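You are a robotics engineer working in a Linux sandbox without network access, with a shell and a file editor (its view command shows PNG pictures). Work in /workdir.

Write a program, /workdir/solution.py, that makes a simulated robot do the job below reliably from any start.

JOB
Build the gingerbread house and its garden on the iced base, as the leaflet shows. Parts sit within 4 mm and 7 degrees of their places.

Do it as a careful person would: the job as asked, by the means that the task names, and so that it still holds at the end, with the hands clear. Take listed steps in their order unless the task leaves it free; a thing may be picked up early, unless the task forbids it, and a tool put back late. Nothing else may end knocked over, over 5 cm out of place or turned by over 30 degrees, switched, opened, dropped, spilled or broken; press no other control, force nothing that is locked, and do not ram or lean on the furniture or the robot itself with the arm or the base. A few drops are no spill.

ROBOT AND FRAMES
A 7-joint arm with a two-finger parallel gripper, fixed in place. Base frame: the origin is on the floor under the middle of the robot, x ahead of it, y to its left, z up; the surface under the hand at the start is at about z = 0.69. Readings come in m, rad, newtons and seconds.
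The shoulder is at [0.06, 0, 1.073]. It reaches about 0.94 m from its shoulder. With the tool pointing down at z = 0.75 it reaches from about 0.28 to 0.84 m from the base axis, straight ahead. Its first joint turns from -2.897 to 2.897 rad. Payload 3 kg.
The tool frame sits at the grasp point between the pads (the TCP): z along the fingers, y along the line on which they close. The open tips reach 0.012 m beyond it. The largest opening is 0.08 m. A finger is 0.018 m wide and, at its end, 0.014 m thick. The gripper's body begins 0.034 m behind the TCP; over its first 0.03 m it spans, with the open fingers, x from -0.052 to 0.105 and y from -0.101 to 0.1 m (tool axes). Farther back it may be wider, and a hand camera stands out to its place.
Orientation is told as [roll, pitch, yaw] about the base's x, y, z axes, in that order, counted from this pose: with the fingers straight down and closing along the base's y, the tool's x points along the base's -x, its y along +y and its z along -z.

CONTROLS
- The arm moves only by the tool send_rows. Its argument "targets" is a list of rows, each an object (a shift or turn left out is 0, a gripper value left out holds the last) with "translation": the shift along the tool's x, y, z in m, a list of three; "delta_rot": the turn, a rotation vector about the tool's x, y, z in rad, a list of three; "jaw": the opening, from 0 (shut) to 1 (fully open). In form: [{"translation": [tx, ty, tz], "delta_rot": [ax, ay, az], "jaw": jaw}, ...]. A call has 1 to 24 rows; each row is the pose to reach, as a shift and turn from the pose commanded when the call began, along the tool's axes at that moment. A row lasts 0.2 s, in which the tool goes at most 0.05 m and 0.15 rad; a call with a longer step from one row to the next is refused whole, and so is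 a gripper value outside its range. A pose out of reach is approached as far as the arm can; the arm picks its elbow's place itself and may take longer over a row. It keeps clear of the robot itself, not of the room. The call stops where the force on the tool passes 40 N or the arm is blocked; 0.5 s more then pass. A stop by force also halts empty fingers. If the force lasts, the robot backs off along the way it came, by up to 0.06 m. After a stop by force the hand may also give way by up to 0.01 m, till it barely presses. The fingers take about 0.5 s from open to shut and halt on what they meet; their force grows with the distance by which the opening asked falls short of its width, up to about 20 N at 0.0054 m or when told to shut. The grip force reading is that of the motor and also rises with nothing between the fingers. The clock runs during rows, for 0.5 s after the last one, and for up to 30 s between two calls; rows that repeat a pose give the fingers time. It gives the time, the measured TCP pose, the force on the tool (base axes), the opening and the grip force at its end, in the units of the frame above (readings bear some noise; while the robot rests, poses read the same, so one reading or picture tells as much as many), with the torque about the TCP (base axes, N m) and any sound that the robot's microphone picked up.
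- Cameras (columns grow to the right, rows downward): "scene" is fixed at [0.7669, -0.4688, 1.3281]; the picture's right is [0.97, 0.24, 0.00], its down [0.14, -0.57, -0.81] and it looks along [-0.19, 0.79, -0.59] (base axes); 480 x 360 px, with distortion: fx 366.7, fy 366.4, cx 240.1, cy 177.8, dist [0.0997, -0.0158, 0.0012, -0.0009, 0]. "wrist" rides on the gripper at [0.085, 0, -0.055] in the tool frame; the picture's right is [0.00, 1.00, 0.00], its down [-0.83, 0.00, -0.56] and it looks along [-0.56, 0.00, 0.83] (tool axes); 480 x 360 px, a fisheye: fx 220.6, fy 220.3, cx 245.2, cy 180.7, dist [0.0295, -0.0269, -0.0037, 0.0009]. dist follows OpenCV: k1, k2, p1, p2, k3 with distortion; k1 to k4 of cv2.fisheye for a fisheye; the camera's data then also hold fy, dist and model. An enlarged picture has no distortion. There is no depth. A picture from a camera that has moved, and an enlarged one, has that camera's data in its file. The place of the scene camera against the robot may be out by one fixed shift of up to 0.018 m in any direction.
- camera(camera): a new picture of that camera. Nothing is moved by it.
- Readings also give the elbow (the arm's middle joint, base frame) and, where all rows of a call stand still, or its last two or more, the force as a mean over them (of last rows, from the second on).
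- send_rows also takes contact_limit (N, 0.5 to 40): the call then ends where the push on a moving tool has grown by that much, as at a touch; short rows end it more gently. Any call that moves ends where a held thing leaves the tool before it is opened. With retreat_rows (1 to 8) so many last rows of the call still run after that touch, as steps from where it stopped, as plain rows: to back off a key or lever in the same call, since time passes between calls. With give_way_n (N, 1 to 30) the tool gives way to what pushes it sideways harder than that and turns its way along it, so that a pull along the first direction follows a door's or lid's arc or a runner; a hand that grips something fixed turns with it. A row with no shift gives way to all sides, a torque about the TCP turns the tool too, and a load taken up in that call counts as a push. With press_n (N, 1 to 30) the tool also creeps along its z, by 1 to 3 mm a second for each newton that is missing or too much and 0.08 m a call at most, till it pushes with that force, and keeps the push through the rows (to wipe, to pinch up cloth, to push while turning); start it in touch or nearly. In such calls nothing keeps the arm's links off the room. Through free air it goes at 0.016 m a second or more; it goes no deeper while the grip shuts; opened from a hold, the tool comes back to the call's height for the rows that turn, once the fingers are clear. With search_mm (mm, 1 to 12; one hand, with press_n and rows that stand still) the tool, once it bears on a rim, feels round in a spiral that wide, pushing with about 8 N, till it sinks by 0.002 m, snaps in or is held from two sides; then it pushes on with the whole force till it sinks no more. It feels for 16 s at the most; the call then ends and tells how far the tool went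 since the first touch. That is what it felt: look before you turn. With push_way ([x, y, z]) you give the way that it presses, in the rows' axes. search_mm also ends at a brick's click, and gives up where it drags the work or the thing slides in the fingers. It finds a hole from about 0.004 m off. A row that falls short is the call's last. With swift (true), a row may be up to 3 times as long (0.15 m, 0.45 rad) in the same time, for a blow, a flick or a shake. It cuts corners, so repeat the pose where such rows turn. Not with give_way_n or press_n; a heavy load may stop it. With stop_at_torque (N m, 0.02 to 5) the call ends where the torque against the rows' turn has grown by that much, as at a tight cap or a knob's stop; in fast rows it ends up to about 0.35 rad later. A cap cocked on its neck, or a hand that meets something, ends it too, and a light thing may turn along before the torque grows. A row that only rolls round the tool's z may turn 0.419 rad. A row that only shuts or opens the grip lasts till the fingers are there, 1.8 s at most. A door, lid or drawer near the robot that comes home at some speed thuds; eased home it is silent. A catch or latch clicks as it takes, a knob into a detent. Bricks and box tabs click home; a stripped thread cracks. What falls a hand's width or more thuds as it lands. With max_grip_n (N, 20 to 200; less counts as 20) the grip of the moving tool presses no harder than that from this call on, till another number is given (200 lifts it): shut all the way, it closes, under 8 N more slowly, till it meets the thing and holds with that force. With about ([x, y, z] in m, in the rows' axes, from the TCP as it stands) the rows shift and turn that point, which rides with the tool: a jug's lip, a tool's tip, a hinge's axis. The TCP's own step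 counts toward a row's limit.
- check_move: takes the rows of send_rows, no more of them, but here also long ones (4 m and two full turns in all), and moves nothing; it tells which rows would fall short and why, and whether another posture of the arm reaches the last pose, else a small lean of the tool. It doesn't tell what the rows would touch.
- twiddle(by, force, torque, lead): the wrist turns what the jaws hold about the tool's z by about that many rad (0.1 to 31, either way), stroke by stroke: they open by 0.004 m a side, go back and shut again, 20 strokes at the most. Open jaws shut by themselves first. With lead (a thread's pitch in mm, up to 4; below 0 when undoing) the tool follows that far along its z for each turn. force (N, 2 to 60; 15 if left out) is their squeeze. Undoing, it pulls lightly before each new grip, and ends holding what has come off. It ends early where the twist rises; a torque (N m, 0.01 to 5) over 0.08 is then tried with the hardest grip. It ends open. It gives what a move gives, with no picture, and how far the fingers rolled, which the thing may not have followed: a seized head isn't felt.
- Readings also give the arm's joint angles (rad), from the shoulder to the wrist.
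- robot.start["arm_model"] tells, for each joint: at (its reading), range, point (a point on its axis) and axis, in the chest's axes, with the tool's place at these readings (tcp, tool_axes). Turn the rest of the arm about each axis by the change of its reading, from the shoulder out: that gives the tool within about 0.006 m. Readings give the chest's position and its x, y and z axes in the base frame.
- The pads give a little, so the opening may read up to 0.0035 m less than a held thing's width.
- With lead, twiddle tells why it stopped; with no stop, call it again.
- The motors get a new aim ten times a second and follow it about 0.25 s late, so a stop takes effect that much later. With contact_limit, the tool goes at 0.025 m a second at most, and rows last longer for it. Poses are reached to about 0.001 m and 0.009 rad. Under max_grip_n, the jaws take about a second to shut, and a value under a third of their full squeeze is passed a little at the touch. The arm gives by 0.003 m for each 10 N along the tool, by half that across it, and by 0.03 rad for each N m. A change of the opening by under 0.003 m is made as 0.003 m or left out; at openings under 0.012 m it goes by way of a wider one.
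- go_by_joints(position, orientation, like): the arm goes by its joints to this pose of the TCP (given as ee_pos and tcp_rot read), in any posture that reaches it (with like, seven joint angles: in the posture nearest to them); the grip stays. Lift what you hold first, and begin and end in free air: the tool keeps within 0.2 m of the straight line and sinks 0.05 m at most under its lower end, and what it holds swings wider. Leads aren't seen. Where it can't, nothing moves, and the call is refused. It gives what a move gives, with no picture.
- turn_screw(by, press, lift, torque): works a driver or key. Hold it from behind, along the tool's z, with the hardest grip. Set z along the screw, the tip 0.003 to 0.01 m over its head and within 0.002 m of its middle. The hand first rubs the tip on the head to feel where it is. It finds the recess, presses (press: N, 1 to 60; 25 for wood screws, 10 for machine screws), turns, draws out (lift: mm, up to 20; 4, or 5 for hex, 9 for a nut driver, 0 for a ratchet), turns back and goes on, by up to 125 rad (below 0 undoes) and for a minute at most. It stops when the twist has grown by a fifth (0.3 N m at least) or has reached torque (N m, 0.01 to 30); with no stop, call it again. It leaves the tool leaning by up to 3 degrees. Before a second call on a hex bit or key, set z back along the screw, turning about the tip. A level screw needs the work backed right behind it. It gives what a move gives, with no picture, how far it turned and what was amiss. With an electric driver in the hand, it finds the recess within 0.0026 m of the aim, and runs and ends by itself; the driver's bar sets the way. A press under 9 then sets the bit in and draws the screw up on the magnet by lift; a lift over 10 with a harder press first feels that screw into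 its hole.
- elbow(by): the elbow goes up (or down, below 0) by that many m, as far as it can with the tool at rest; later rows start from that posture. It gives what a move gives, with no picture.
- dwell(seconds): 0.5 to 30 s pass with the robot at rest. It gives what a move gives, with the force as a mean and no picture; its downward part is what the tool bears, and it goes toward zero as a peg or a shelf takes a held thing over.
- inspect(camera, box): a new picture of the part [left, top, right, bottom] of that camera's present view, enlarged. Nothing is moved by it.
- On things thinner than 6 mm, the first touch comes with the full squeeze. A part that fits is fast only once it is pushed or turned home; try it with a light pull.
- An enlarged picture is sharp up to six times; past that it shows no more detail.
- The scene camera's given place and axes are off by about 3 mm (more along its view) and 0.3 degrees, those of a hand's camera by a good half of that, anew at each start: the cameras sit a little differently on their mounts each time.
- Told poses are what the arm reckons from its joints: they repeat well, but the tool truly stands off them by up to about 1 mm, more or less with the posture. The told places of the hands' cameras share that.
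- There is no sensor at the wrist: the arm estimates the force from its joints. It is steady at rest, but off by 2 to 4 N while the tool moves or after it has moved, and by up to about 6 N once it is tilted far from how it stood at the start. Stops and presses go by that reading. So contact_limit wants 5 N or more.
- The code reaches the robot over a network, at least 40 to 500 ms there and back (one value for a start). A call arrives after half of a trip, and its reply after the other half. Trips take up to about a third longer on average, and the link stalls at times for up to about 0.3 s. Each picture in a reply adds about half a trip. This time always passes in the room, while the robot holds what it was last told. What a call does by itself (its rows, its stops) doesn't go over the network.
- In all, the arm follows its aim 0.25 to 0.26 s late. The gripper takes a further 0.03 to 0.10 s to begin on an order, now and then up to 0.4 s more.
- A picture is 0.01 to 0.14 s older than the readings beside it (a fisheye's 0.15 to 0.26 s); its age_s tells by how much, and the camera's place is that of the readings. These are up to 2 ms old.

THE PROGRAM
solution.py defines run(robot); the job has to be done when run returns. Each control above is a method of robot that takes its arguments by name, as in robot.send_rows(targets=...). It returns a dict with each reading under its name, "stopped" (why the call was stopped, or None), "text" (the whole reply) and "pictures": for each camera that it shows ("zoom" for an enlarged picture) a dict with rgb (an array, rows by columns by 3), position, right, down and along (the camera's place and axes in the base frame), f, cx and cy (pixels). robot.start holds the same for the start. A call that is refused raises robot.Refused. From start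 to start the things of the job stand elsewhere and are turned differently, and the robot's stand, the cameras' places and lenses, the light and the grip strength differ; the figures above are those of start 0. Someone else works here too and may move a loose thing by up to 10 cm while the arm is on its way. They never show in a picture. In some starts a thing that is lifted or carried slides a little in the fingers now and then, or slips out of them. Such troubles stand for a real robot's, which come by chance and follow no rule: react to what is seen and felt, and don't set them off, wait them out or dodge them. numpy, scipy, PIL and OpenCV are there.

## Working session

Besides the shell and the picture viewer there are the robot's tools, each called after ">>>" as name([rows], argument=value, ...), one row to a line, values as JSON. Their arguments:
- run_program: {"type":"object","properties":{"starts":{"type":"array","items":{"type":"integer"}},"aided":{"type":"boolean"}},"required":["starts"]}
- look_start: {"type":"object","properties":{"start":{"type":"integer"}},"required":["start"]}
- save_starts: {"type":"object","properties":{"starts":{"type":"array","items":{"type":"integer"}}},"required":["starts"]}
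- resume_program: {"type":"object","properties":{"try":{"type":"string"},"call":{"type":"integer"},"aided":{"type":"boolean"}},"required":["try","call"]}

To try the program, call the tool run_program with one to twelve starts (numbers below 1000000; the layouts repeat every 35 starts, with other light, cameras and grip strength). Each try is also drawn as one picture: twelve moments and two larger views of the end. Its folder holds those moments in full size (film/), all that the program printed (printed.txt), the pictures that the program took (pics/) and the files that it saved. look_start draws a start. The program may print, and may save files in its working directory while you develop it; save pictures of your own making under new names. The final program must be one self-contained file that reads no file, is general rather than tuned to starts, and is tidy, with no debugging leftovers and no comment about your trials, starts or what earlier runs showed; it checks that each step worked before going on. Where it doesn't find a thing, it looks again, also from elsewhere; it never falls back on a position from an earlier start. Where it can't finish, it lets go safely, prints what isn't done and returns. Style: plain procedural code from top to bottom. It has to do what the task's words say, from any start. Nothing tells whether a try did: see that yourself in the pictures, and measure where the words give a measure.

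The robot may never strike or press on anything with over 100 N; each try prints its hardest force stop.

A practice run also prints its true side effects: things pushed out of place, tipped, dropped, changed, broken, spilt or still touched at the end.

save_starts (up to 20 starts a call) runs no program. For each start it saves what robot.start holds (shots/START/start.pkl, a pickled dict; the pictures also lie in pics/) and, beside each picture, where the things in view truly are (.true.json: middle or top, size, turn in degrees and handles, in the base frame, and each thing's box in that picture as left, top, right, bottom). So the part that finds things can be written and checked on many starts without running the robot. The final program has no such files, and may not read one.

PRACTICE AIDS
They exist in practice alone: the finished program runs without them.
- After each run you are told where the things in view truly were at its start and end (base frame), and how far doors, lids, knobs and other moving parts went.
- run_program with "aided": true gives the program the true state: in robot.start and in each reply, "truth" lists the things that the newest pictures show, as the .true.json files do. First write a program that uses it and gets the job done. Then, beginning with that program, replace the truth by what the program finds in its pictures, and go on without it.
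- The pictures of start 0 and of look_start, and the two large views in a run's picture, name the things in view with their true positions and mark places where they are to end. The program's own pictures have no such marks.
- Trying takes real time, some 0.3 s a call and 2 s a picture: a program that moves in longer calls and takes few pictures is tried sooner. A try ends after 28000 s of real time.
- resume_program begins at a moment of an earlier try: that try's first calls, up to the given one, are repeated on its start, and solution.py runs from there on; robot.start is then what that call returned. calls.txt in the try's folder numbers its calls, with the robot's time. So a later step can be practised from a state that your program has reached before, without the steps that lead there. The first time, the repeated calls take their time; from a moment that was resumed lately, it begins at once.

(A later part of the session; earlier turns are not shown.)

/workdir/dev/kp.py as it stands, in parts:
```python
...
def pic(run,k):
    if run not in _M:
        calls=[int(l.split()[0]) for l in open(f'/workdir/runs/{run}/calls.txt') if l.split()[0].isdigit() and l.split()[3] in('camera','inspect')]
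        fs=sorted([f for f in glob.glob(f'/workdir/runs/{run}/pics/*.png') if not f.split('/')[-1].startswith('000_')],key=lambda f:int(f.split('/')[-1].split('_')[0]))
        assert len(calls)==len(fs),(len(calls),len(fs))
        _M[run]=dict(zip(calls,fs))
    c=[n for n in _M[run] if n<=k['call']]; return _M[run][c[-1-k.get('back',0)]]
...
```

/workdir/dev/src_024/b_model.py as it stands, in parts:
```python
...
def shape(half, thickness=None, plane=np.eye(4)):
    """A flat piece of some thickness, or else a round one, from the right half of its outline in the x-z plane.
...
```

```bash
cd /workdir; sed -n 1,420p src/g_job.py
```

```text
# ---------------------------------------------------------------- looking

def spots_over_mat(offset):
    """Spots for pictures of the whole mat: along its front, and back over its middle with the hand turned."""
    house, row = STATE['house'], np.array([-330, -210, -90, 90, 210, 330]) + offset
    spots = [spot_of(house @ pose_of([x, -110 - offset, 250, 90, -5, 0])) for x in row]
    for x in row[::-1]:
        point = apply(house, [x, -30 - offset, 0])
        spots.append(min((viewpoint(point, heading(house) + yaw, 15, 290, 19) for yaw in (0, 180)),
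                         key=lambda spot: effort(spot) + abs(spot[3] - spots[-1][3]) / 60))
    return spots


def spots_around(point):
    """Spots for pictures of a place on the mat, from above and from three sides."""
    point = np.r_[point[:2], STATE['house'][2, 3]]
    return [viewpoint(point, bearing(point) + swing, tilt, 290, 19)
            for swing, tilt in ((-70, -10), (0, 15), (0, -10), (110, -10), (110, 35))]


def survey(spots, wanted, fallen):
    """Takes pictures from the spots and looks in them for the wanted parts."""
    views = []
    for spot in spots:
        if reachable(spot) and travel(spot, 80):
            views.append(photo())
            keep('survey', views[-1])
    if views:
        search(views, wanted, fallen)


def pictures_of(part, yaw, angles, count):
    """Yields up to so many close pictures of a part, each at a swing of the hand from the yaw and at a slant."""
    distances = (200, 250) if part['fallen'] and part['kind'] == 'gable' else (130, 160, 200, 250)
    for swing, slant in angles:
        spot = spot_above(part, yaw + swing, distances, slant) if count else None
        if spot is not None and travel(spot, 80):
            count -= 1
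            yield close_up(box_around(part, 15 if part['fallen'] else 5))


def level(part):
    """Takes a fallen part that is measured to rest nearly level on the mat or the icing to rest just so."""
    pose, tolerance = part['pose'], .08
    if part['kind'] in ROUND:
        pose = pose @ turn('z', np.degrees(np.arctan2(-pose[2, 0], pose[2, 1])))
        tolerance += .2 * (pose[2, 2] > .9)
    if part['kind'] == 'ridge stick':
        pose = pose @ shift(0, 0, 8) @ turn('x', np.degrees(np.arctan2(-pose[2, 1], pose[2, 2]))) @ shift(0, 0, -8)
    axis, middle = abs(pose[2, :3]).argmax(), shift(*skin_of(part).mean(0))
    tilt = np.cross(pose[:3, axis] * np.sign(pose[2, axis]), (0, 0, 1))
    part['pose'] = pose
    if norm(tilt) < tolerance:
        part['pose'] = middle @ nudge([0, 0, 0, *1000 * tilt]) @ inv(middle) @ pose
        above = min(skin_of(part)[:, 2].min() - STATE['house'][2, 3] - np.array([MAT, 0]), key=abs)
        part['pose'] = shift(0, 0, -above * (abs(above) < 3.5)) @ part['pose']


def measure_fallen(views, part):
    """Measures the pose of a part that may lie in any way. Gives the share of its outline that agrees."""
    pose, share, _ = fit_part(views, part, part['pose'], LYING, (6, 4, 2.5, 1.5, 1))
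    fits = [fit_part(views, part, guess, LEANING, (4, 2.5, 1.5, 1)) for guess in likely_poses(views, part)]
    note('look', len(views), [round(share, 2)] + [round(f[1], 2) for f in fits])
    best = max(fits, key=lambda fit: fit[1], default=(pose, share))
    part['pose'], share = best[:2] if best[1] > max(share + .04, .6) else (pose, share)
    level(part)
    return share


def measure(part, yaw):
    """Measures a loose part's pose: from above if it stands as expected, else from all sides. False if it is gone."""
    for view in [] if part['fallen'] else pictures_of(part, yaw, ((0, 0), (40, 0), (-40, 0)), 1):
        keep('look', view, kind=part['kind'], pose=part['pose'], fallen=False)
        pose, share, _ = fit_part([view], part, part['pose'], STANDING, (6, 4, 2.5, 1.5, 1))
        note('look', 1, [round(share, 2)], small(inv(part['pose']) @ pose))
        if share > .6:
            part['pose'] = pose
            return True
    part['fallen'] = True
    views = list(pictures_of(part, yaw, ((-80, 25), (80, 25), (0, 25), (0, 0), (-40, 25), (40, 25)), 4))
    for view in views: keep('look', view, kind=part['kind'], pose=part['pose'], fallen=True)
    return len(views) > 1 and measure_fallen(views, part) > .45


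def is_gone(part, view):
    """Whether a picture shows where a part should be, but not its outline."""
    _, share, shown = fit_part([view], part, part['pose'], (2, 2, 0, 0, 0, 20), (3, 2, 1.5))
    note('there', round(share, 2), shown)
    return shown > 30 and share < .4


def filled(view, part):
    """How much of a part's outline above the icing is filled with its colour in a picture."""
    faces = [np.c_[face[:, :2], face[:, 2].clip(STATE['house'][2, 3])] for face in faces_of(part)]
    body = cv2.erode(silhouette(view, faces), np.ones((3, 3))) & open_view(view)
    image = likeness(view, part['kind'], norm(skin_of(part).mean(0) - view['pose'][:3, 3]))
    return (image * body).sum() / (body.sum() + 1)


def stands(part):
    """Checks from two sides that a part is where it was put, and follows the base if that has been shifted.

    The door has no clear outline in the shadow of the gable, so it is known by its colour alone.
    """
    views = []
    for view in pictures_of(part, spot_of(STATE['aim'])[3], ((0, 10), (-70, 30), (70, 30), (-35, 30), (35, 30)), 2):
        keep('after', view, kind=part['kind'], target=part['pose'], place=part['place'], fallen=part['fallen'])
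        views.append(view)
        if len(views) == 1 and part['place'] is not None:
            follow_base(close_up(base_corners(STATE['house'])))
    if not views:
        return True
    if part['kind'] == 'door':
        note('filled', [filled(view, part) for view in views])
        return np.mean([filled(view, part) for view in views]) > .55
    slack = [2] * 3 + [0 if part['kind'] in ROUND else 40] * 3
    pose, share, shown = fit_part(views, part, part['pose'], slack, (5, 3, 2, 1.5))
    note('stands', len(views), round(share, 2), shown, round(astray(part, pose), 1))
    return shown < 30 or share > .5 and astray(part, pose) < 4


# ---------------------------------------------------------------- handling

def settle(point, target):
    """Shifts the tool until a point that rides with it is at the target."""
    for _ in range(4):
        error = target - apply(tool(), point)
        if norm(error[:2]) < .35 and norm(error) < .9:
            break
        go(moved(spot_of(STATE['aim']), error))


def grip():
    set_jaws(0, 3, max_grip_n=20)
    STATE['gripping'] = True


def holds(plan):
    return abs(opening() + 1 - plan['width']) < 2.5 + plan['width'] / 20


def let_go(plan):
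    set_jaws(gap_for(plan['width']), 2)
    STATE['gripping'] = False
    go(spot_of(STATE['aim'] @ shift(0, 0, -BACK_OFF)), stride=8)


def pick_up(part, plan):
    """Takes a part and lifts it clear of its holder. Gives its pose in the hand, or None."""
    hand = plan['source'] @ plan['grasp']
    if not travel(spot_of(hand @ shift(0, 0, -BACK_OFF)), gap_for(plan['width'])):
        return None
    view = close_up(box_around(part))
    keep('pregrasp', view, kind=part['kind'], pose=part['pose'])
    if is_gone(part, view):
        return None
    if go(spot_of(hand), stride=4, contact_limit=8):
        settle(np.zeros(3), hand[:3, 3])
    else:
        go_up(1)
    error = inv(hand) @ tool()
    if norm(error[:3, 3]) < 3.5:
        swing = np.degrees(np.arctan2(error[0, 2], error[2, 2]))
        held = inv(plan['grasp'] @ shift(error[0, 3], 0, error[2, 3]) @ turn('y', swing))
        grip()
        note('grip', small(error), opening(), STATE['reading']['joint angles'])
        keep('gripped', close_up(box_around({'kind': part['kind'], 'pose': tool() @ held}, 12)), kind=part['kind'], held=held)
        if holds(plan) and go_up(20, stride=4) and holds(plan):
            part.update(pose=tool() @ held, missed=[])
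            return held
    part['missed'] += [plan['family']] * part['fallen']
    note('PICK FAILED', small(error), opening())
    let_go(plan)
    return None


def lower(held, plan, offset, start):
    """Lowers the held part into its seat from a height, a little to one side. Gives the height that it reaches."""
    foot, target = held[:3, 3], plan['pose'] @ plan['spin']
    seat, aside = target[:3, 3], apply(turn('z', heading(plan['pose'] @ EDGES) - 90), [*offset, 0])

    def height():
        return apply(tool(), foot)[2] - seat[2]

    if go_up(start - height(), stride=3, contact_limit=7):
        go(moved(spot_of(target @ inv(held)), aside + [0, 0, start]), stride=3)
        settle(foot, seat + aside + [0, 0, start])
        go_up(plan['seating'][2] - height(), stride=1.2, contact_limit=7)
    note('lower', offset, (apply(tool(), foot) - seat).round(1), bool(STATE['reading']['stopped']), STATE['reading']['force'], opening())
    return height()


def insert(held, plan):
    """Puts the held part into its seat, feeling around where it meets a rim. True once it is in.

    A part that has slid down in the fingers stops early too. A touch beside its slot tells by how much it has slid.
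    """
    entry, caught, _ = plan['seating']
    height, slide = lower(held, plan, (0, 0), entry + 2.5), 0
    if height >= caught and holds(plan) and entry <= IN_SLOT[0]:
        height = lower(held, plan, (0, -6), height + entry + 2.5)
        slide = max(0, height - entry)
    for offset in FEELING:
        if height - slide < caught or not holds(plan):
            break
        height = lower(held, plan, offset, height + 2.5)
    return height - slide < caught


def put_down(part, held, plan):
    """Carries the held part to its goal and puts it in, if need be after a new look at the base. True if it went in."""
    def carry(spot):
        arrived = travel(spot, None, part, held) and holds(plan)
        part['pose'] = tool() @ held
        return arrived

    for again in (False, True):
        if again and plan['place'] is not None:
            house, middle = STATE['house'], apply(STATE['house'], [0, -35, 0])
            if carry(viewpoint(middle, spot_of(STATE['aim'])[3], 10, 330, 24)):
                follow_base(close_up(base_corners(house)))
            plan = dict(plan, pose=STATE['house'] @ inv(house) @ plan['pose'])
        way = way_in(part['kind'], held, plan)
        if holds(plan) and carry(way[0]):
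            note('carried', opening(), STATE['reading']['joint angles'])
            keep('lead', close_up(box_around(part, 12)), kind=part['kind'], held=held)
            keep('lead scene', photo('scene'), kind=part['kind'], held=held)
            if plan['place'] is not None and not again and base_shift(close_up(base_corners(STATE['house'])))[1] > 5:
                continue
            if go(*way, stride=3, contact_limit=7) and insert(held, plan):
                part.update(pose=plan['pose'] @ plan['spin'], place=plan['place'], fallen=plan['fallen'])
                return True
            note('NOT IN')
            if holds(plan):
                go(*way[::-1], stride=6)
        if not holds(plan):
            note('LOST', STATE['reading']['time_s'], (inv(STATE['house']) @ tool())[:3, 3].round())
            break
    return False


def set_aside(part, held):
    """Lowers a held part, tilted as it is, onto a free patch where it can be picked up anew."""
    here, points, hand = spot_of(STATE['aim']), obstacles(part), STATE['aim']
    body = skin_of(dict(part, pose=hand @ held))
    lowest = min(body[:, 2].min(), *(apply(hand, box_corners(box))[:, 2].min() for box in hand_boxes(opening())[:4]))
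    hands = [patch @ shift(*-body.mean(0)[:2], 3 - lowest) @ hand for patch in free_patches(part)]
    spots = [moved(spot_of(hand), (0, 0, 60)) for hand in hands if clearance(hand, opening() + 12, points) > 5]
    for spot in sorted(spots, key=lambda spot: effort(spot) + norm(spot - here) / 200 + spot[2] / 9):
        if reachable(*route(here, spot, opening(), part, held), moved(spot, (0, 0, -60))):
            travel(spot, None, part, held)
            break
    if opening() > 2:
        go_up(STATE['house'][2, 3] + MAT + 12 - tool()[2, 3], stride=3, contact_limit=6)
    part.update(pose=tool() @ held, fallen=True)
    note('SET ASIDE', (inv(STATE['house']) @ tool())[:3, 3].round(), len(spots), opening())


def lift_out(part):
    """Pinches a fallen part wherever the fingers find room, and sets it down in the open. False if they find none."""
    plan = workable_pinch(part)
    held = plan and pick_up(part, plan)
    if held is not None:
        set_aside(part, held)
        let_go(plan)
    return plan is not None


def drag_out(part):
    """Drags a lying part into the open, pressing lightly on its top. False if there is no way to do so."""
    spots = workable_drag(part)
    if spots is not None and travel(moved(spots[0], (0, 0, 15)), 0):
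        go(moved(spots[0], (0, 0, -4)), stride=2, contact_limit=6)
        start, way = tool(), [at_height(spot, tool()[2, 3]) for spot in spots[1:]]
        go(*way, stride=4, press_n=8, push_way=(-start[2, :3]).tolist())
        note('dragged', spots[0].round(), spots[-1].round(), spot_of(tool()).round(), STATE['reading']['force'])
        part.update(pose=shift(0, 0, start[2, 3] - tool()[2, 3]) @ tool() @ inv(start) @ part['pose'], missed=[])
        STATE['aim'] = tool()
        go_up(25, stride=6)
    return spots is not None


# ---------------------------------------------------------------- the job

def choose(name, kind, place):
    """The loose part for a step: the right gable, or the one of a pair that leaves the other an easy way, too."""
    loose = [part for part in STATE['parts'] if part['kind'] == kind and part['place'] is None]
    if kind == 'gable':
        loose = [part for part in loose if (part['pink'] > .15) == (name == 'heart gable')]

    def cost(part, place):
        return (best_plan(part, site_at(part['pose']), next(seats(part, place))) or {'cost': 99})['cost']

    if len(loose) == 2:
        twin = next(other for other_name, other_kind, other in STEPS if other_kind == kind and other_name != name)
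        return min((loose, loose[::-1]),
                   key=lambda pair: (pair[0]['tugs'] > 5, cost(pair[0], place) + cost(pair[1], twin)))[0]
    return loose[0] if loose else None


def find_again(kind, place, point):
    """Looks for a part that was last seen at a point: in its place, near the point, then all over the mat.

    Gives the part, or None.
    """
    known = len(STATE['parts'])
    part = new_part(kind, STATE['house'] @ place, True)
    if point is not None and norm((point - part['pose'][:3, 3])[:2]) < 60 and measure(part, bearing(point) + 45):
        STATE['parts'].append(part)
    for spots in ([] if point is None else [spots_around(point)]) + [spots_over_mat(0), spots_over_mat(40)]:
        if len(STATE['parts']) == known:
            unwind()
            survey(spots, [kind], True)
    if len(STATE['parts']) > known: note('found', (inv(STATE['house']) @ STATE['parts'][-1]['pose']).round(2)[2:3, :3], (inv(STATE['house']) @ STATE['parts'][-1]['pose']).round()[:3, 3])
    return STATE['parts'][-1] if len(STATE['parts']) > known else None


def move_part(part, place):
    """One try to take a part to its place, or to where it is easier to grip. False if it is not to be seen after it."""
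    first = None if part['fallen'] else workable_plan(part, place)
    if not measure(part, spot_of(first['source'] @ first['grasp'])[3] if first else bearing(part['pose'][:3, 3]) + 45):
        return False
    plan = first and workable_plan(part, place)
    if not plan or plan['cost'] > first['cost'] + 3 or plan['place'] is None:
        unwind(always=True)
        plan = workable_plan(part, place)
    if plan is None:
        ways = (lift_out, drag_out) if len(part['missed']) < 2 else (drag_out, lift_out)
        part['tugs'] += 1 if any(way(part) for way in ways) else 3
    held = plan and pick_up(part, plan)
    if held is None:
        return True
    back = plan | site_at(plan['source'], ON_MAT if part['fallen'] else IN_HOLDER, None, part['fallen'])
    back['spin'] = np.eye(4)
    inserted = put_down(part, held, plan) or holds(plan) and put_down(part, held, back)
    if not inserted and holds(plan):
        set_aside(part, held)
    if part['place'] is not None:
        part['pose'] = STATE['house'] @ place
    let_go(plan)
    unwind()
    return inserted and (part['place'] is None or stands(part))


def do_step(name, kind, place):
    """Brings a part to its place. False if that fails."""
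    part, last_seen = choose(name, kind, place), None
    for _ in range(14):
        note('=====', name, _, STATE['reading']['time_s'])
        unwind(always=True)
        if part is None:
            part = find_again(kind, place, last_seen)
            if part is None:
                return False
            part = choose(name, kind, place) if kind == 'gable' else part
        elif astray(part, STATE['house'] @ place) < 3.5:
            part.update(pose=STATE['house'] @ place, place=place, fallen=False)
        elif not move_part(part, place):
            part, last_seen, STATE['parts'] = None, part['pose'][:3, 3], others_than(part)
        elif part['tugs'] > 5:
            part = choose(name, kind, place)
            if part['tugs'] > 5:
                return False
        if part is not None and part['place'] is not None:
            return True
    return False


def straighten(gable):
    """Sets a gable upright if a wall has tipped it in its slot, by closing the fingers on it where it should be."""
    for _ in range(2):
        unwind(always=True)
        plan = None if stands(gable) else workable_plan(gable, gable['place'])
        if plan is None:
            return
        hand = plan['source'] @ plan['grasp']
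        note('STRAIGHTEN')
        if travel(spot_of(hand @ shift(0, 0, -BACK_OFF)), 38) and go(spot_of(hand), stride=4, contact_limit=8):
            grip()
        let_go(plan)


def prepare(robot):
    """Finds the base and the parts. False if the base is not to be found."""
    STATE.update(robot=robot, reading=robot.start, parts=[], holders=[], white={}, gripping=False,
                 mount={'wrist': np.eye(4), 'scene': np.eye(4)})
    STATE['aim'] = tool()
    STATE['wrist camera'] = inv(tool()) @ as_view(robot.start['pictures']['wrist'], 'wrist')['pose']
    house = find_base()
    go(at_height(spot_of(STATE['aim']), max(tool()[2, 3], 980)))
    if house is None or not calibrate(house):
        return False
    survey(spots_over_mat(0), [kind for _, kind, _ in STEPS], False)
    STATE['holders'] = [{'kind': part['kind'] + ' holder', 'for': part['kind'], 'pose': part['pose']}
                        for part in STATE['parts'] if part['kind'] in HOLDERS]
    return True


def build(left):
    """Does the steps in their order and strikes each from the list of those left; stops at one that fails."""
    for name, kind, place in STEPS:
        if not do_step(name, kind, place):
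            return
        left.remove(name)
        for part in STATE['parts']:
            if name in ('right wall', 'right tree top') and part['kind'] == 'gable':
                straighten(part)


def withdraw():
    """Sets down what the fingers may still hold, and takes the hand up clear of everything."""
    STATE['aim'] = tool()
    if STATE['gripping']:
        go_up(ICING_HEIGHT + MAT + 12 - tool()[2, 3], stride=3, contact_limit=6)
        let_go({'width': opening()})
    go_up(max(0, 950 - tool()[2, 3]))
```

```bash
cd /workdir; ls runs/024_start21 runs/024_start21/film; ls runs/024_start21/pics | wc -l; awk '$0 ~ /./' runs/024_start21/calls.txt | sed -n 1,5p; grep -n "" runs/024_start21/calls.txt | awk -F'[ :]' '1' | sed -n '575,700p' | cut -c1-150
```

```text
runs/024_start21:
calls.txt
film
film.png
pics
printed.txt
solution.py

runs/024_start21/film:
00_0s.png
01_40s.png
02_105s.png
03_154s.png
04_214s.png
05_305s.png
06_483s.png
07_665s.png
08_821s.png
09_961s.png
10_1193s.png
11_1359s.png
304
1 4.2 s send_rows
2 4.6 s check_move
3 7.8 s send_rows
4 8.2 s camera
5 10.4 s inspect
575:575 1018.5 s send_rows
576:576 1019.0 s inspect
577:577 1022.0 s send_rows
578:578 1023.1 s send_rows
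579:579 1024.3 s send_rows
580:580 1025.4 s send_rows
581:581 1026.5 s send_rows
582:582 1028.2 s send_rows
583:583 1030.3 s send_rows
584:584 1035.1 s send_rows
585:585 1035.5 s inspect
586:586 1037.0 s send_rows
587:587 1039.5 s send_rows
588:588 1040.6 s send_rows
589:589 1041.7 s send_rows
590:590 1044.3 s send_rows
591:591 1045.8 s send_rows
592:592 1047.7 s send_rows
593:593 1050.2 s send_rows
594:594 1053.0 s go_by_joints
595:595 1054.2 s elbow
596:596 1054.8 s check_move
597:597 1058.6 s send_rows
598:598 1059.0 s inspect
599:599 1059.6 s inspect
600:600 1060.4 s check_move
601:601 1064.3 s send_rows
602:602 1064.7 s inspect
603:603 1067.1 s send_rows
604:604 1070.2 s go_by_joints
605:605 1071.4 s elbow
606:606 1073.4 s check_move
607:607 1073.9 s check_move
608:608 1077.5 s send_rows
609:609 1078.0 s inspect
610:610 1080.3 s check_move
611:611 1083.4 s send_rows
612:612 1083.9 s inspect
613:613 1086.9 s send_rows
614:614 1088.0 s send_rows
615:615 1089.2 s send_rows
616:616 1090.3 s send_rows
617:617 1092.0 s send_rows
618:618 1094.0 s send_rows
619:619 1097.0 s send_rows
620:620 1097.4 s inspect
621:621 1098.7 s send_rows
622:622 1101.3 s send_rows
623:623 1102.4 s send_rows
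624:624 1103.5 s send_rows
625:625 1104.7 s send_rows
626:626 1105.8 s send_rows
627:627 1106.9 s send_rows
628:628 1109.4 s send_rows
629:629 1110.9 s send_rows
630:630 1112.9 s send_rows
631:631 1114.5 s elbow
632:632 1114.9 s check_move
633:633 1117.9 s send_rows
634:634 1118.3 s inspect
635:635 1118.9 s inspect
636:636 1119.8 s check_move
637:637 1124.2 s send_rows
638:638 1124.5 s inspect
639:639 1133.0 s send_rows
640:640 1135.5 s go_by_joints
641:641 1136.7 s elbow
642:642 1139.0 s check_move
643:643 1139.6 s check_move
644:644 1143.6 s send_rows
645:645 1144.0 s inspect
646:646 1146.9 s check_move
647:647 1149.7 s send_rows
648:648 1150.0 s inspect
649:649 1153.0 s send_rows
650:650 1154.2 s send_rows
651:651 1155.8 s send_rows
652:652 1157.7 s send_rows
653:653 1162.6 s send_rows
654:654 1163.0 s inspect
655:655 1164.4 s send_rows
656:656 1166.7 s send_rows
657:657 1167.8 s send_rows
658:658 1169.0 s send_rows
659:659 1170.1 s send_rows
660:660 1171.2 s send_rows
661:661 1172.3 s send_rows
662:662 1176.4 s send_rows
663:663 1177.9 s send_rows
664:664 1179.8 s send_rows
665:665 1181.0 s elbow
666:666 1181.5 s check_move
667:667 1184.1 s send_rows
668:668 1184.5 s inspect
669:669 1185.2 s inspect
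670:670 1185.9 s check_move
671:671 1190.1 s send_rows
672:672 1190.5 s inspect
673:673 1192.9 s send_rows
674:674 1196.9 s go_by_joints
675:675 1198.1 s elbow
676:676 1200.2 s check_move
677:677 1200.7 s check_move
678:678 1205.0 s send_rows
679:679 1205.4 s inspect
680:680 1207.7 s check_move
681:681 1210.6 s send_rows
682:682 1211.1 s inspect
683:683 1214.1 s send_rows
684:684 1215.2 s send_rows
685:685 1216.9 s send_rows
686:686 1219.0 s send_rows
687:687 1223.3 s send_rows
688:688 1223.7 s inspect
689:689 1225.1 s send_rows
690:690 1227.7 s send_rows
691:691 1228.9 s send_rows
692:692 1230.0 s send_rows
693:693 1234.0 s send_rows
694:694 1235.5 s send_rows
695:695 1237.4 s send_rows
696:696 1239.0 s elbow
697:697 1239.5 s check_move
698:698 1242.4 s send_rows
699:699 1242.8 s inspect
700:700 1243.4 s inspect
```

```bash
cd /workdir; cat src/b_model.py | sed -n 1,210p
```

```text
# ---------------------------------------------------------------- the kit and the hand

ICING_HEIGHT = 720.
MAT = -18.
PLATE_X, PLATE_Y = (-130, 130), (-135, 65)
SLOTS = [(0, 45, 68.1, 8.2), (0, -45, 68.1, 8.2), (-44, 0, 8.2, 54.1), (44, 0, 8.2, 54.1), (0, -55.5, 22.2, 6.2),
         (-100, 15, 28.2, 6.2), (100, 15, 28.2, 6.2), (-90, -118, 40.2, 6.2), (90, -118, 40.2, 6.2)]
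HOLES = [(-36, -118, 10.4), (36, -118, 10.4), (-95, -65, 18.7), (0, -90, 18.7), (95, -65, 18.7)]


def grid(xs, ys, z):
    return np.stack(np.broadcast_arrays(np.asarray(xs)[None, :], np.asarray(ys)[:, None], z), -1).astype(float)


def shape(half, thickness=None, plane=np.eye(4)):
    """A flat piece of some thickness, or else a round one, from the right half of its outline in the x-z plane.

    It has faces, points all over it, points on its edges with the ways along them, and points within and just
    around its outline.
    """
    outline = np.array(half + [(-x, z) for x, z in half[::-1] if x], np.float32)
    reach = np.abs(outline).max() + 9
    flat = grid(np.arange(-reach, reach, 3), np.arange(-reach, reach, 3), 0).reshape(-1, 3)[:, [0, 2, 1]]
    depth = np.array([cv2.pointPolygonTest(outline, (x, z), True) for x, _, z in flat])
    if thickness:
        loops = [np.insert(outline, 1, y, axis=1) for y in (-thickness / 2, thickness / 2)]
        sides = [flat[depth > 0] + [0, y, 0] for y in (-thickness / 2, thickness / 2)]
    else:
        around = np.arange(24) * np.pi / 12
        loops, sides = [np.c_[r * np.cos(around), r * np.sin(around), z + 0 * around] for r, z in half], []
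    faces = [loops[0], loops[-1]] + [np.array([one[i - 1], one[i], other[i], other[i - 1]])
                                     for one, other in zip(loops, loops[1:]) for i in range(len(one))]
    lines = [np.linspace(face[i - 1], face[i], 2 * int(norm(face[i] - face[i - 1]) / 1.5) + 3)
             for face in faces for i in range(len(face))]
    edges = np.vstack([np.c_[line[1::2], line[2::2] - line[1::2]] for line in lines])
    edges, skin = [points[np.unique((points[:, :3] / cell).round(), axis=0, return_index=True)[1]]
                   for points, cell in ((edges, .7), (np.vstack([*faces, edges[:, :3], *sides]), 2))]
    return {'faces': [apply(plane, face) for face in faces], 'skin': apply(plane, skin),
            'edges': apply(plane, edges[:, :3]), 'along': edges[:, 3:] @ plane[:3, :3].T,
            'within': apply(plane, flat[depth > 1]), 'around': apply(plane, flat[(-8 < depth) & (depth < -2.5)])}


def joined(main, extra):
    """A shape of two pieces, which is recognised by the main one."""
    return dict(main, faces=main['faces'] + extra['faces'], skin=np.vstack([main['skin'], extra['skin']]))


POST = [(4.75, 0), (4.75, 54), (7.5, 57), (7.5, 67), (5, 70)]
GUMDROP = [(8.1, 0), (8.8, 1), (8.8, 22), (6.5, 27.5), (3, 29.2)]
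SHAPES = {
    'gable': shape([(33.5, 0), (33.5, 13), (47.5, 13), (47.5, 50), (62, 57), (66.7, 61.5), (63.7, 64.7), (58, 60.5),
                    (0, 118.5)], 7),
    'wall': shape([(26.5, 0), (26.5, 13), (39.4, 13), (39.4, 67.6)], 7.2),
    'door': shape([(10.9, 0), (10.9, 13), (14, 13), (14, 44), (12.1, 51), (7, 56.1), (0, 58)], 6),
    'fence': shape([(19.8, 0), (19.8, 13), (30, 13), (30, 35.5), (22.5, 43), (15, 35.5), (7.5, 43), (0, 35.5)], 6),
    'tree foot': shape([(13.9, 0), (13.9, 13), (26, 13), (26, 17), (18.3, 34.5), (21.5, 35.3), (13.3, 53), (15.4, 54),
                        (9, 67), (3.6, 67), (3.6, 39)], 6),
    'tree top': shape([(3.6, 26), (3.6, 2), (5.4, 0), (25.8, 0), (25.8, 4), (18.3, 21.5), (21.4, 22.3), (13.2, 39.5),
                       (15.4, 41), (0, 74)], 6),
    'roof panel': joined(shape([(39.5, -58.5), (39.5, 58.5)], 7.2, shift(0, 0, 4) @ turn('x', 90)),
                         shape([(8, 8), (8, 24)], 22)),
    'ridge stick': shape([(5.8, -54), (5.8, 54)], None, shift(0, 0, 8) @ turn('zy', [90, 90])),
    'post': joined(shape(POST[1:]), shape(POST[:2])),
    'red gumdrop': shape(GUMDROP),
    'yellow gumdrop': shape(GUMDROP),
    'purple gumdrop': shape(GUMDROP),
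}
KINDS = list(SHAPES)
SHAPES['lying post'] = shape(POST)
GUMDROPS = ['red gumdrop', 'yellow gumdrop', 'purple gumdrop']
ROUND = GUMDROPS + ['post']
HOLDERS = {'gable': 42, 'wall': 35, 'door': 19, 'fence': 28, 'tree foot': 22, 'tree top': 34, 'post': 14}
FLAT_KINDS = [kind for kind in HOLDERS if kind != 'post']
for held_kind, half_length in HOLDERS.items():
    SHAPES[held_kind + ' holder'] = shape([(half_length, 0), (half_length, 10)], 26)

# Ranges of log(red / green), log(blue / green) and log(brightness), all against the icing.
COLOURS = {
    'gingerbread': ((.31, .85), (-1.3, -.19), (-2, .4)),
    'chocolate': ((.04, .38), (-.26, .1), (-2.6, -.45)),
    'green': ((-2, -.39), (-1.2, -.22), (-2, .4)),
    'red': ((.6, 3), (-.22, .25), (-2, .5)),
    'yellow': ((-.08, .42), (-3, -.62), (-1.8, .6)),
    'purple': ((.08, 1), (.3, 2), (-2, .4)),
    'pink': ((.45, 3), (-.3, .6), (-2, .6)),
    'pale red': ((.18, 3), (-.13, .25), (-.9, .6)),
    'mat': ((-.36, -.12), (-.2, .06), (-1, .3)),
    'pale green': ((-2, -.12), (-1.2, .1), (-1.5, .4)),
    'white': ((-.12, .1), (-.2, .2), (-.6, .8)),
}
COLOUR_OF = {'gable': 'gingerbread', 'wall': 'gingerbread', 'fence': 'gingerbread', 'roof panel': 'gingerbread',
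             'door': 'chocolate', 'tree foot': 'green', 'tree top': 'green', 'post': 'green', 'ridge stick': 'pale red',
             'red gumdrop': 'red', 'yellow gumdrop': 'yellow', 'purple gumdrop': 'purple', 'mat': 'mat',
             'lying post': 'green'}

# The leaflet's steps: each part, its kind and its place in the house frame.
STEPS = [
    ('heart gable', 'gable', shift(0, 45, -13)),
    ('window gable', 'gable', shift(0, -45, -13)),
    ('left wall', 'wall', shift(-44, 0, -13) @ turn('z', 90)),
    ('right wall', 'wall', shift(44, 0, -13) @ turn('z', 90)),
    ('door', 'door', shift(0, -55.5, -13)),
    ('left tree foot', 'tree foot', shift(-100, 15, -13)),
    ('right tree foot', 'tree foot', shift(100, 15, -13)),
    ('left tree top', 'tree top', shift(-100, 15, 0) @ turn('z', 90)),
    ('right tree top', 'tree top', shift(100, 15, 0) @ turn('z', 90)),
    ('left roof panel', 'roof panel', shift(0, 0, 106) @ turn('y', -45) @ shift(-42, 0, 0)),
    ('right roof panel', 'roof panel', shift(0, 0, 106) @ turn('y', 45) @ shift(42, 0, 0)),
    ('ridge stick', 'ridge stick', shift(0, 0, 103.7) @ turn('z', 90)),
    ('red gumdrop', 'red gumdrop', shift(-95, -65, -13)),
    ('yellow gumdrop', 'yellow gumdrop', shift(0, -90, -13)),
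    ('purple gumdrop', 'purple gumdrop', shift(95, -65, -13)),
    ('left post', 'post', shift(-36, -118, -13)),
    ('right post', 'post', shift(36, -118, -13)),
    ('left fence', 'fence', shift(-90, -118, -13)),
    ('right fence', 'fence', shift(90, -118, -13)),
]


def ends(height):
    """The frame in which the fingers close on the top and the bottom of a part."""
    return shift(0, 0, height / 2) @ turn('zy', [90, 90])


# The ways to hold a kind, the best ones first: the width between the pads, the frame in which the fingers close along
# y, the heights of the grasp point in that frame, its offsets toward the side that the hand leans to, and the tilts of
# the hand. Without offsets, the fingers reach as deep as they can when the part is lying down.
FACES, EDGES = np.eye(4), turn('z', 90)
UPRIGHT, CORNER, SLANTED, FLAT = (0, 12, 18, 24, 30, 38, 46), (45, 38, 52), (39, 61, 35, 43, 57), (90, 75, 105, 60, 120)
GRIPS = {
    'gable': [(8, FACES, (92, 96, 100), (0,), UPRIGHT)],
    'wall': [(8, FACES, (54, 57, 60), (0, 8, -8), UPRIGHT), (8, FACES, (54,), (26,), CORNER),
             (68, ends(67.6), (14,), (), SLANTED), (68, ends(67.6), (0,), (), FLAT)],
    'door': [(28, EDGES, (31, 34, 38), (9, 11), UPRIGHT), (6, FACES, (46,), (9,), CORNER),
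             (28, EDGES, (38, 29, 20), (), SLANTED + FLAT), (58, ends(58), (0,), (), FLAT)],
    'fence': [(6, FACES, (31, 34), (0, 8, -8), UPRIGHT), (6, FACES, (32,), (22,), CORNER),
              (60, EDGES, (30, 32), (), SLANTED + FLAT), (43, ends(43), (0,), (), FLAT)],
    'tree foot': [(6, FACES, (42, 45, 48), (0, 5, -5), UPRIGHT), (52, EDGES, (15,), (), (61, 57) + FLAT[:3]),
                  (52, EDGES, (18.3,), (), (39, 43, 35)), (67, ends(67), (0,), (), FLAT)],
    'tree top': [(6, FACES, (57, 60, 63), (0,), UPRIGHT), (52, EDGES, (2,), (), (61, 57) + FLAT[:3]),
                 (52, EDGES, (5.3,), (), (39, 43, 35)), (74, ends(74), (0,), (), FLAT)],
    'roof panel': [(22, FACES, (22.5, 26), (0,), (0, 15)), (16, EDGES, (24,), (0,), (0, 15, 30))],
    'ridge stick': [(12, FACES, (14.5, 16), (0, 12, -12), (0,)), (12, FACES, (16, 18), (0, 24, 40), (0, 20))],
    'post': [(10, FACES, (42,), (0, 3), UPRIGHT), (15, FACES, (60, 63, 66), (0, 3, 6), UPRIGHT),
             (15, FACES, (66,), (), SLANTED), (10, FACES, (36, 40), (), SLANTED + FLAT)],
    'gumdrop': [(17, FACES, (22, 24, 27), (0, 4), UPRIGHT), (17, FACES, (25, 29), (), SLANTED),
                (17, FACES, (12,), (), FLAT), (17, FACES, (0,), (), (141, 135, 119)), (29, ends(29), (0,), (), FLAT)],
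}
# How a kind is put in, as heights above its seat: where it may first meet something, below which it is caught, and
# where it is let go.
IN_SLOT, IN_HOLDER, ON_MAT, ON_FOOT = (13, 8.5, -1), (10, 6, 2), (10, 20, 0), (4, 20, -2)
SEATING = {'gable': IN_SLOT, 'wall': IN_SLOT, 'door': IN_SLOT, 'fence': IN_SLOT, 'tree foot': IN_SLOT,
           'tree top': (54, 23, 16), 'roof panel': (8, 25, 0), 'ridge stick': (8, 25, 4), 'post': IN_SLOT,
           'gumdrop': (13, 10, 7)}
for sweet in GUMDROPS:
    GRIPS[sweet], SEATING[sweet] = GRIPS['gumdrop'], SEATING['gumdrop']
# The offsets, along and across a slot, at which a part that meets the rim is tried again.
FEELING = sorted(((1.1 * (i + j % 2 / 2), j) for i, j in product(range(-3, 3), range(-2, 3))), key=norm)[:19]
BACK_OFF = 35
# Free places near the rim of the icing, where a gumdrop that was picked up lying can be stood up for a new grip.
LEDGES = [(-112, -95), (112, -95), (0, -120)]


@cache
def hand_boxes(gap):
    """The hand as boxes (x, y, z from; x, y, z to) in the tool's frame; the first four are the fingers."""
    fingers = [(-9, gap / 2, -20, 9, gap / 2 + 15, 12), (-10.5, gap / 2 + 3, -34, 10.5, gap / 2 + 26, -12)]
    fingers += [(x0, -y1, z0, x1, -y0, z1) for x0, y0, z0, x1, y1, z1 in fingers]
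    return np.array(fingers + [(-18.5, -101, -50, 18.5, 101, -34), (-23, -101, -75, 23, 101, -50),
                               (-30, -101, -112, 30, 101, -75), (-52, -17, -83, -20, 17, -46),
                               (76, -14, -84, 111, 14, -50), (20, -10, -98, 90, 10, -70),
                               (-50, -50, -260, 50, 50, -112)], float)


def box_corners(box):
    return np.array([(x, y, z) for x in box[0::3] for y in box[1::3] for z in box[2::3]])


def guise(kind, lying):
    """The name under which a kind is recognised: a post by its head, but by its striped stem too when it lies."""
    return 'lying post' if lying and kind == 'post' else kind


def new_part(kind, pose, fallen):
    """A loose part. It keeps a list of the grips that have missed it, and a count of the tries to get it free."""
    return {'kind': kind, 'pose': pose, 'place': None, 'fallen': fallen, 'missed': [], 'tugs': 0}


def faces_of(thing):
    return [apply(thing['pose'], face) for face in SHAPES[thing['kind']]['faces']]


def skin_of(thing):
    return apply(thing['pose'], SHAPES[thing['kind']]['skin'])


def box_around(thing, margin=5):
    body = SHAPES[thing['kind']]['skin']
    return apply(thing['pose'], box_corners(np.r_[body.min(0) - margin, body.max(0) + margin]))


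def astray(part, pose):
    """How far a part's surface is from where it would be in another pose."""
    return KDTree(skin_of(dict(part, pose=pose))).query(skin_of(part))[0].max()


def others_than(part):
    return [other for other in STATE['parts'] if other is not part]
```

```bash
cd /workdir; ls runs/024_start21/pics | sed -n '200,304p' | tr '\n' ' '; cat dev/t34.py; sed -n 530,576p runs/024_start21/calls.txt | tr '\n' ';'
```

```text
533_zoom.png 540_zoom.json 540_zoom.png 543_zoom.json 543_zoom.png 550_zoom.json 550_zoom.png 562_zoom.json 562_zoom.png 563_zoom.json 563_zoom.png 566_zoom.json 566_zoom.png 573_zoom.json 573_zoom.png 576_zoom.json 576_zoom.png 586_zoom.json 586_zoom.png 600_zoom.json 600_zoom.png 601_zoom.json 601_zoom.png 604_zoom.json 604_zoom.png 613_zoom.json 613_zoom.png 616_zoom.json 616_zoom.png 620_zoom.json 620_zoom.png 623_zoom.json 623_zoom.png 626_zoom.json 626_zoom.png 630_zoom.json 630_zoom.png 639_zoom.json 639_zoom.png 652_zoom.json 652_zoom.png 653_zoom.json 653_zoom.png 656_zoom.json 656_zoom.png 664_zoom.json 664_zoom.png 667_zoom.json 667_zoom.png 675_zoom.json 675_zoom.png 689_zoom.json 689_zoom.png 690_zoom.json 690_zoom.png 693_zoom.json 693_zoom.png 701_zoom.json 701_zoom.png 704_zoom.json 704_zoom.png 710_zoom.json 710_zoom.png 724_zoom.json 724_zoom.png 725_zoom.json 725_zoom.png 728_zoom.json 728_zoom.png 736_zoom.json 736_zoom.png 739_zoom.json 739_zoom.png 745_zoom.json 745_zoom.png 756_zoom.json 756_zoom.png 757_zoom.json 757_zoom.png 760_zoom.json 760_zoom.png 768_zoom.json 768_zoom.png 771_zoom.json 771_zoom.png 777_zoom.json 777_zoom.png 790_zoom.json 790_zoom.png 791_zoom.json 791_zoom.png 794_zoom.json 794_zoom.png 801_zoom.json 801_zoom.png 804_zoom.json 804_zoom.png 812_zoom.json 812_zoom.png 824_zoom.json 824_zoom.png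 825_zoom.json 825_zoom.png 828_zoom.json 828_zoom.png import sys; sys.path.insert(0,'/workdir/dev')
from kp import *
ims=[]
for spec in sys.argv[2:]:
    run,lo,hi=spec.split(':')
    run='020_start'+run if '_' not in run else run
    for k in load(run):
        if int(lo)<=k['call']<=int(hi) and k['label'] in sys.argv[1].split(','):
            v=view_of(run,k); pose=v['tool']@k['held'] if 'held' in k else k.get('pose',k.get('target'))
            im=draw(v,k['kind'],pose) if k['label']!='gripped' and pose is not None else v['rgb'].copy()
            r=true_of(k,k['kind'],pose) if pose is not None else None
            if r: print(run[-2:],k['call'],k['label'],'err',r[0].round(1),'true tilt',r[1]['tilt'],'est',round(np.degrees(np.arccos(pose[2,2]))),'ny',pose[2,1].round(2))
            ims.append(label(im,run[-2:]+' '+k['label'][:4]+' %d'%k['call']))
sheet(ims,min(len(ims),5),'/tmp/a.png',270)
530 914.6 s send_rows;531 916.3 s send_rows;532 918.2 s send_rows;533 923.2 s send_rows;534 923.7 s inspect;535 925.1 s send_rows;536 927.6 s send_rows;537 928.7 s send_rows;538 929.8 s send_rows;539 931.0 s send_rows;540 932.1 s send_rows;541 933.2 s send_rows;542 935.6 s send_rows;543 937.0 s send_rows;544 939.0 s send_rows;545 941.8 s elbow;546 942.3 s check_move;547 945.5 s send_rows;548 945.9 s inspect;549 946.5 s inspect;550 947.3 s check_move;551 951.7 s send_rows;552 952.1 s inspect;553 954.8 s send_rows;554 959.5 s go_by_joints;555 960.7 s elbow;556 974.6 s check_move;557 975.9 s check_move;558 976.4 s check_move;559 981.6 s send_rows;560 982.0 s inspect;561 982.8 s check_move;562 987.3 s send_rows;563 987.7 s inspect;564 988.4 s check_move;565 994.2 s send_rows;566 995.7 s send_rows;567 996.1 s inspect;568 996.8 s check_move;569 1000.9 s send_rows;570 1001.3 s inspect;571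 1001.9 s check_move;572 1004.9 s send_rows;573 1005.3 s inspect;574 1013.9 s check_move;575 1018.5 s send_rows;576 1019.0 s inspect;
```

```bash
cd /workdir; cat > dev/sheetp.py <<'EOF'
import sys,glob,os,cv2,numpy as np
run,lo,hi=sys.argv[1],int(sys.argv[2]),int(sys.argv[3]); cols=int(sys.argv[4]) if len(sys.argv)>4 else 6
S=int(sys.argv[5]) if len(sys.argv)>5 else 250
ims=[]
for f in sorted(glob.glob(f'/workdir/runs/{run}/pics/*.png'),key=lambda f:int(os.path.basename(f).split('_')[0])):
    n=int(os.path.basename(f).split('_')[0])
    if lo<=n<=hi:
        im=cv2.imread(f); s=S/max(im.shape[:2]); im=cv2.resize(im,None,fx=s,fy=s,interpolation=cv2.INTER_AREA)
        c=np.zeros((S,S,3),np.uint8); c[:im.shape[0],:im.shape[1]]=im
        cv2.putText(c,str(n),(3,16),0,.55,(255,255,0),2); ims.append(c)
while len(ims)%cols: ims.append(np.zeros((S,S,3),np.uint8))
cv2.imwrite('/tmp/a.png',np.vstack([np.hstack(ims[i:i+cols]) for i in range(0,len(ims),cols)]))
EOF
python3 dev/sheetp.py 024_start21 540 695 6 250
```

```text
(no output)
```

View /tmp/a.png

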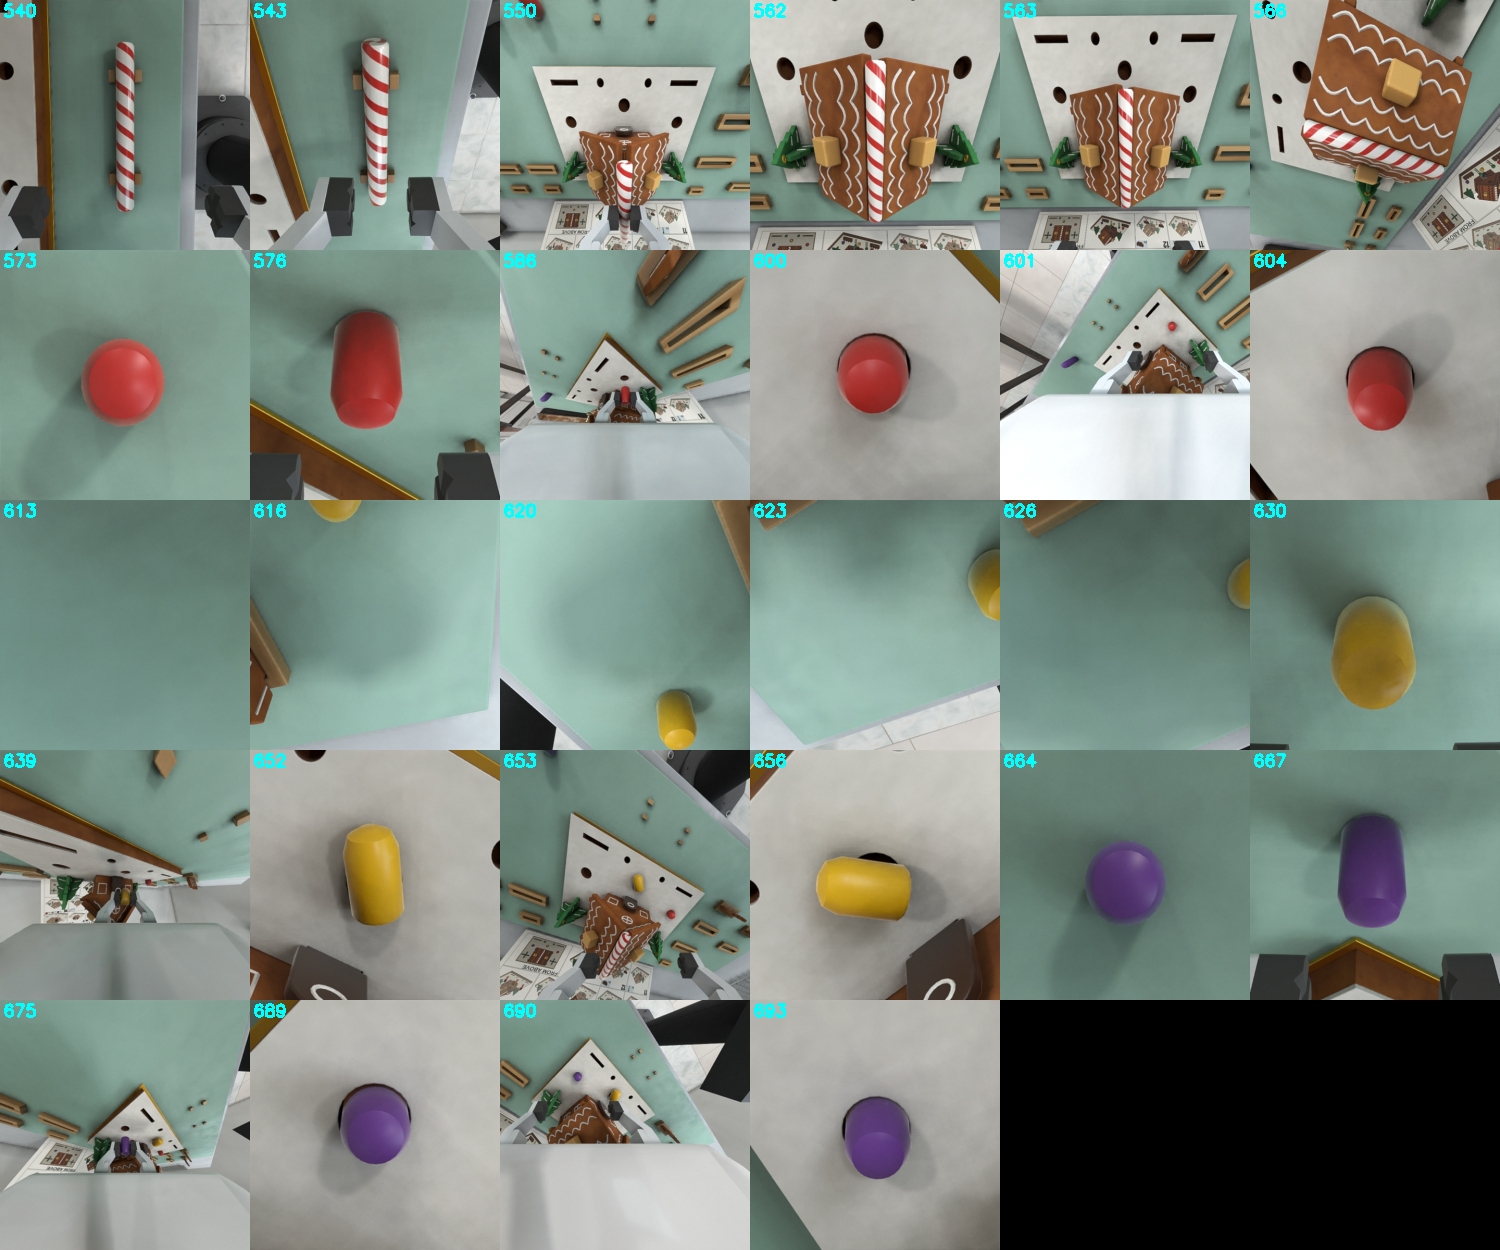

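```bash
cd /workdir; cat mk.sh; cat dev/tail_log.py; cat mkdrop.sh; cat dev/tail_drop.py; ./mk.sh
```

```text
#!/bin/bash
cd /workdir; cat src/*.py dev/tail_log.py > solution.py; cat src/*.py > dev/sol.py; cat >> dev/sol.py <<'X'
np.set_printoptions(suppress=True, linewidth=200, legacy='1.25')
def note(*a):
    if STATE.get('verbose'): print(*a)
def small(T):
    return np.r_[T[:3, 3].round(2), (1e3 * Rotation.from_matrix(T[:3, :3]).as_rotvec()).round(0)]
def keep(*a,**k): pass
_LAST={}
X
python3 -m pyflakes solution.py 2>/dev/null; python3 -c "import ast;ast.parse(open('solution.py').read())"


# DEV
import pickle as _pk, time as _time
np.set_printoptions(suppress=True, linewidth=200, legacy='1.25')
_T0 = _time.time()
_LAST = {}
def note(*a):
    with open('log.txt', 'a') as f: print(*a, file=f)
def small(T):
    return np.r_[T[:3, 3].round(2), (1e3 * Rotation.from_matrix(T[:3, :3]).as_rotvec()).round(0)]
def keep(label, view, **kw):
    if view is None:
        note('no view', label); return
    v = {k: x for k, x in view.items() if k not in COLOURS and k not in ('rgb', 'open', 'pixels', 'nearness', 'free')}
    with open('keep.pkl', 'ab') as f:
        _pk.dump(dict(kw, label=label, view=v, call=_LAST['n'], truth=_LAST.get('truth'), house=STATE['house'], mount=dict(STATE['mount']), white=dict(STATE['white']),
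                      cam=STATE['wrist camera'], parts=[dict(p) for p in STATE['parts']], holders=[dict(p) for p in STATE['holders']], mat=STATE.get('mat'), leaflet=STATE.get('leaflet'), time=STATE['reading']['time_s']), f)
class _Spy:
    def __init__(self, robot): self._r = robot; self.start = robot.start; self.Refused = robot.Refused; _LAST['n'] = 0
    def __getattr__(self, name):
        def call(**kw):
            _LAST['n'] += 1
            r = getattr(self._r, name)(**kw)
            if r.get('pictures'): _LAST['truth'] = r.get('truth')
            if name == 'check_move' and r.get('would fall short'): note('  #%d check:' % _LAST['n'], r['text'][18:100].replace('\n', ' '))
            if name != 'check_move' and (r.get('stopped') or 'sound' in r.get('text', '') or 'short' in r.get('text', '')):
                note('  #%d %s:' % (_LAST['n'], name), str(r.get('stopped'))[:60], {k: v for k, v in r.items() if not k.startswith(('joints allow', 'stopped')) and k not in ('text', 'time_s', 'ee_pos', 'tcp_rot', 'force', 'ft_torque', 'width', 'grasp_force', 'joint angles', 'elbow', 'chest position', 'chest axes', 'pictures', 'truth')})
            return r
        return call
_run = run
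def run(robot):
    _run(_Spy(robot))
    for i, (y, t) in enumerate(((90, 10), (0, 10))):
        s = viewpoint(apply(STATE['house'], [0, -35, 40]), heading(STATE['house']) + y, t, 260, 10)
        if reachable(s) and travel(s, 80): keep('end', close_up(np.vstack([base_corners(STATE['house']), apply(STATE['house'], [[0, 50, 120]])])))
    note('real', _time.time() - _T0, 'sim', STATE['reading']['time_s'])
#!/bin/bash
cd /workdir; ./mk.sh; cat dev/tail_drop.py >> solution.py
# DEV: deliberate drops, to practise the recovery
_DROP = {'rows': None, 'step': None}
_travel, _do_step, _getattr = travel, do_step, _Spy.__getattr__
def travel(goal, gap=None, part=None, held=None):
    if part is not None and _DROP['step']:
        here = spot_of(STATE['aim'])
        _DROP['rows'] = int(_DROP['rng'].integers(len(cut_up([here, *route(here, goal, opening(), part, held)], 44, 7.5)) - 1))
        _DROP['step'] = None
    return _travel(goal, gap, part, held)
def _drop_getattr(self, name):
    call = _getattr(self, name)
    def dropping(**kw):
        k = _DROP['rows']
        if name != 'send_rows' or k is None: return call(**kw)
        if k >= len(kw['targets']):
            _DROP['rows'] -= len(kw['targets']); return call(**kw)
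        _DROP['rows'] = None
        call(targets=kw['targets'][:k] + [dict(r, jaw=(opening() + 4) / 80) for r in kw['targets'][k:k + 2]])
        r = call(targets=[{'jaw': 0}] * 3)
        note('DROPPED in row', k)
        return dict(r, stopped='dropped')
    return dropping
_Spy.__getattr__ = _drop_getattr
def do_step(name, kind, place):
    if kind in SKIP or name in SKIP: return True
    if 'rng' not in _DROP:
        _DROP['rng'] = np.random.default_rng(int(STATE['robot'].start['pictures']['wrist']['rgb'].sum()) + SEED)
        note('mat', STATE['mat'].reshape(-1, 2).min(0), STATE['mat'].reshape(-1, 2).max(0))
    _DROP['step'] = _DROP['rng'].random() < CHANCE.get(kind, 0)
    drop = _DROP['step']
    ok = _do_step(name, kind, place)
    note('RESULT', name, 'dropped' if drop else 'plain', ok)
    return True
_straighten = straighten
def straighten(gable):
    if gable['place'] is not None: _straighten(gable)
SEED = 0
```

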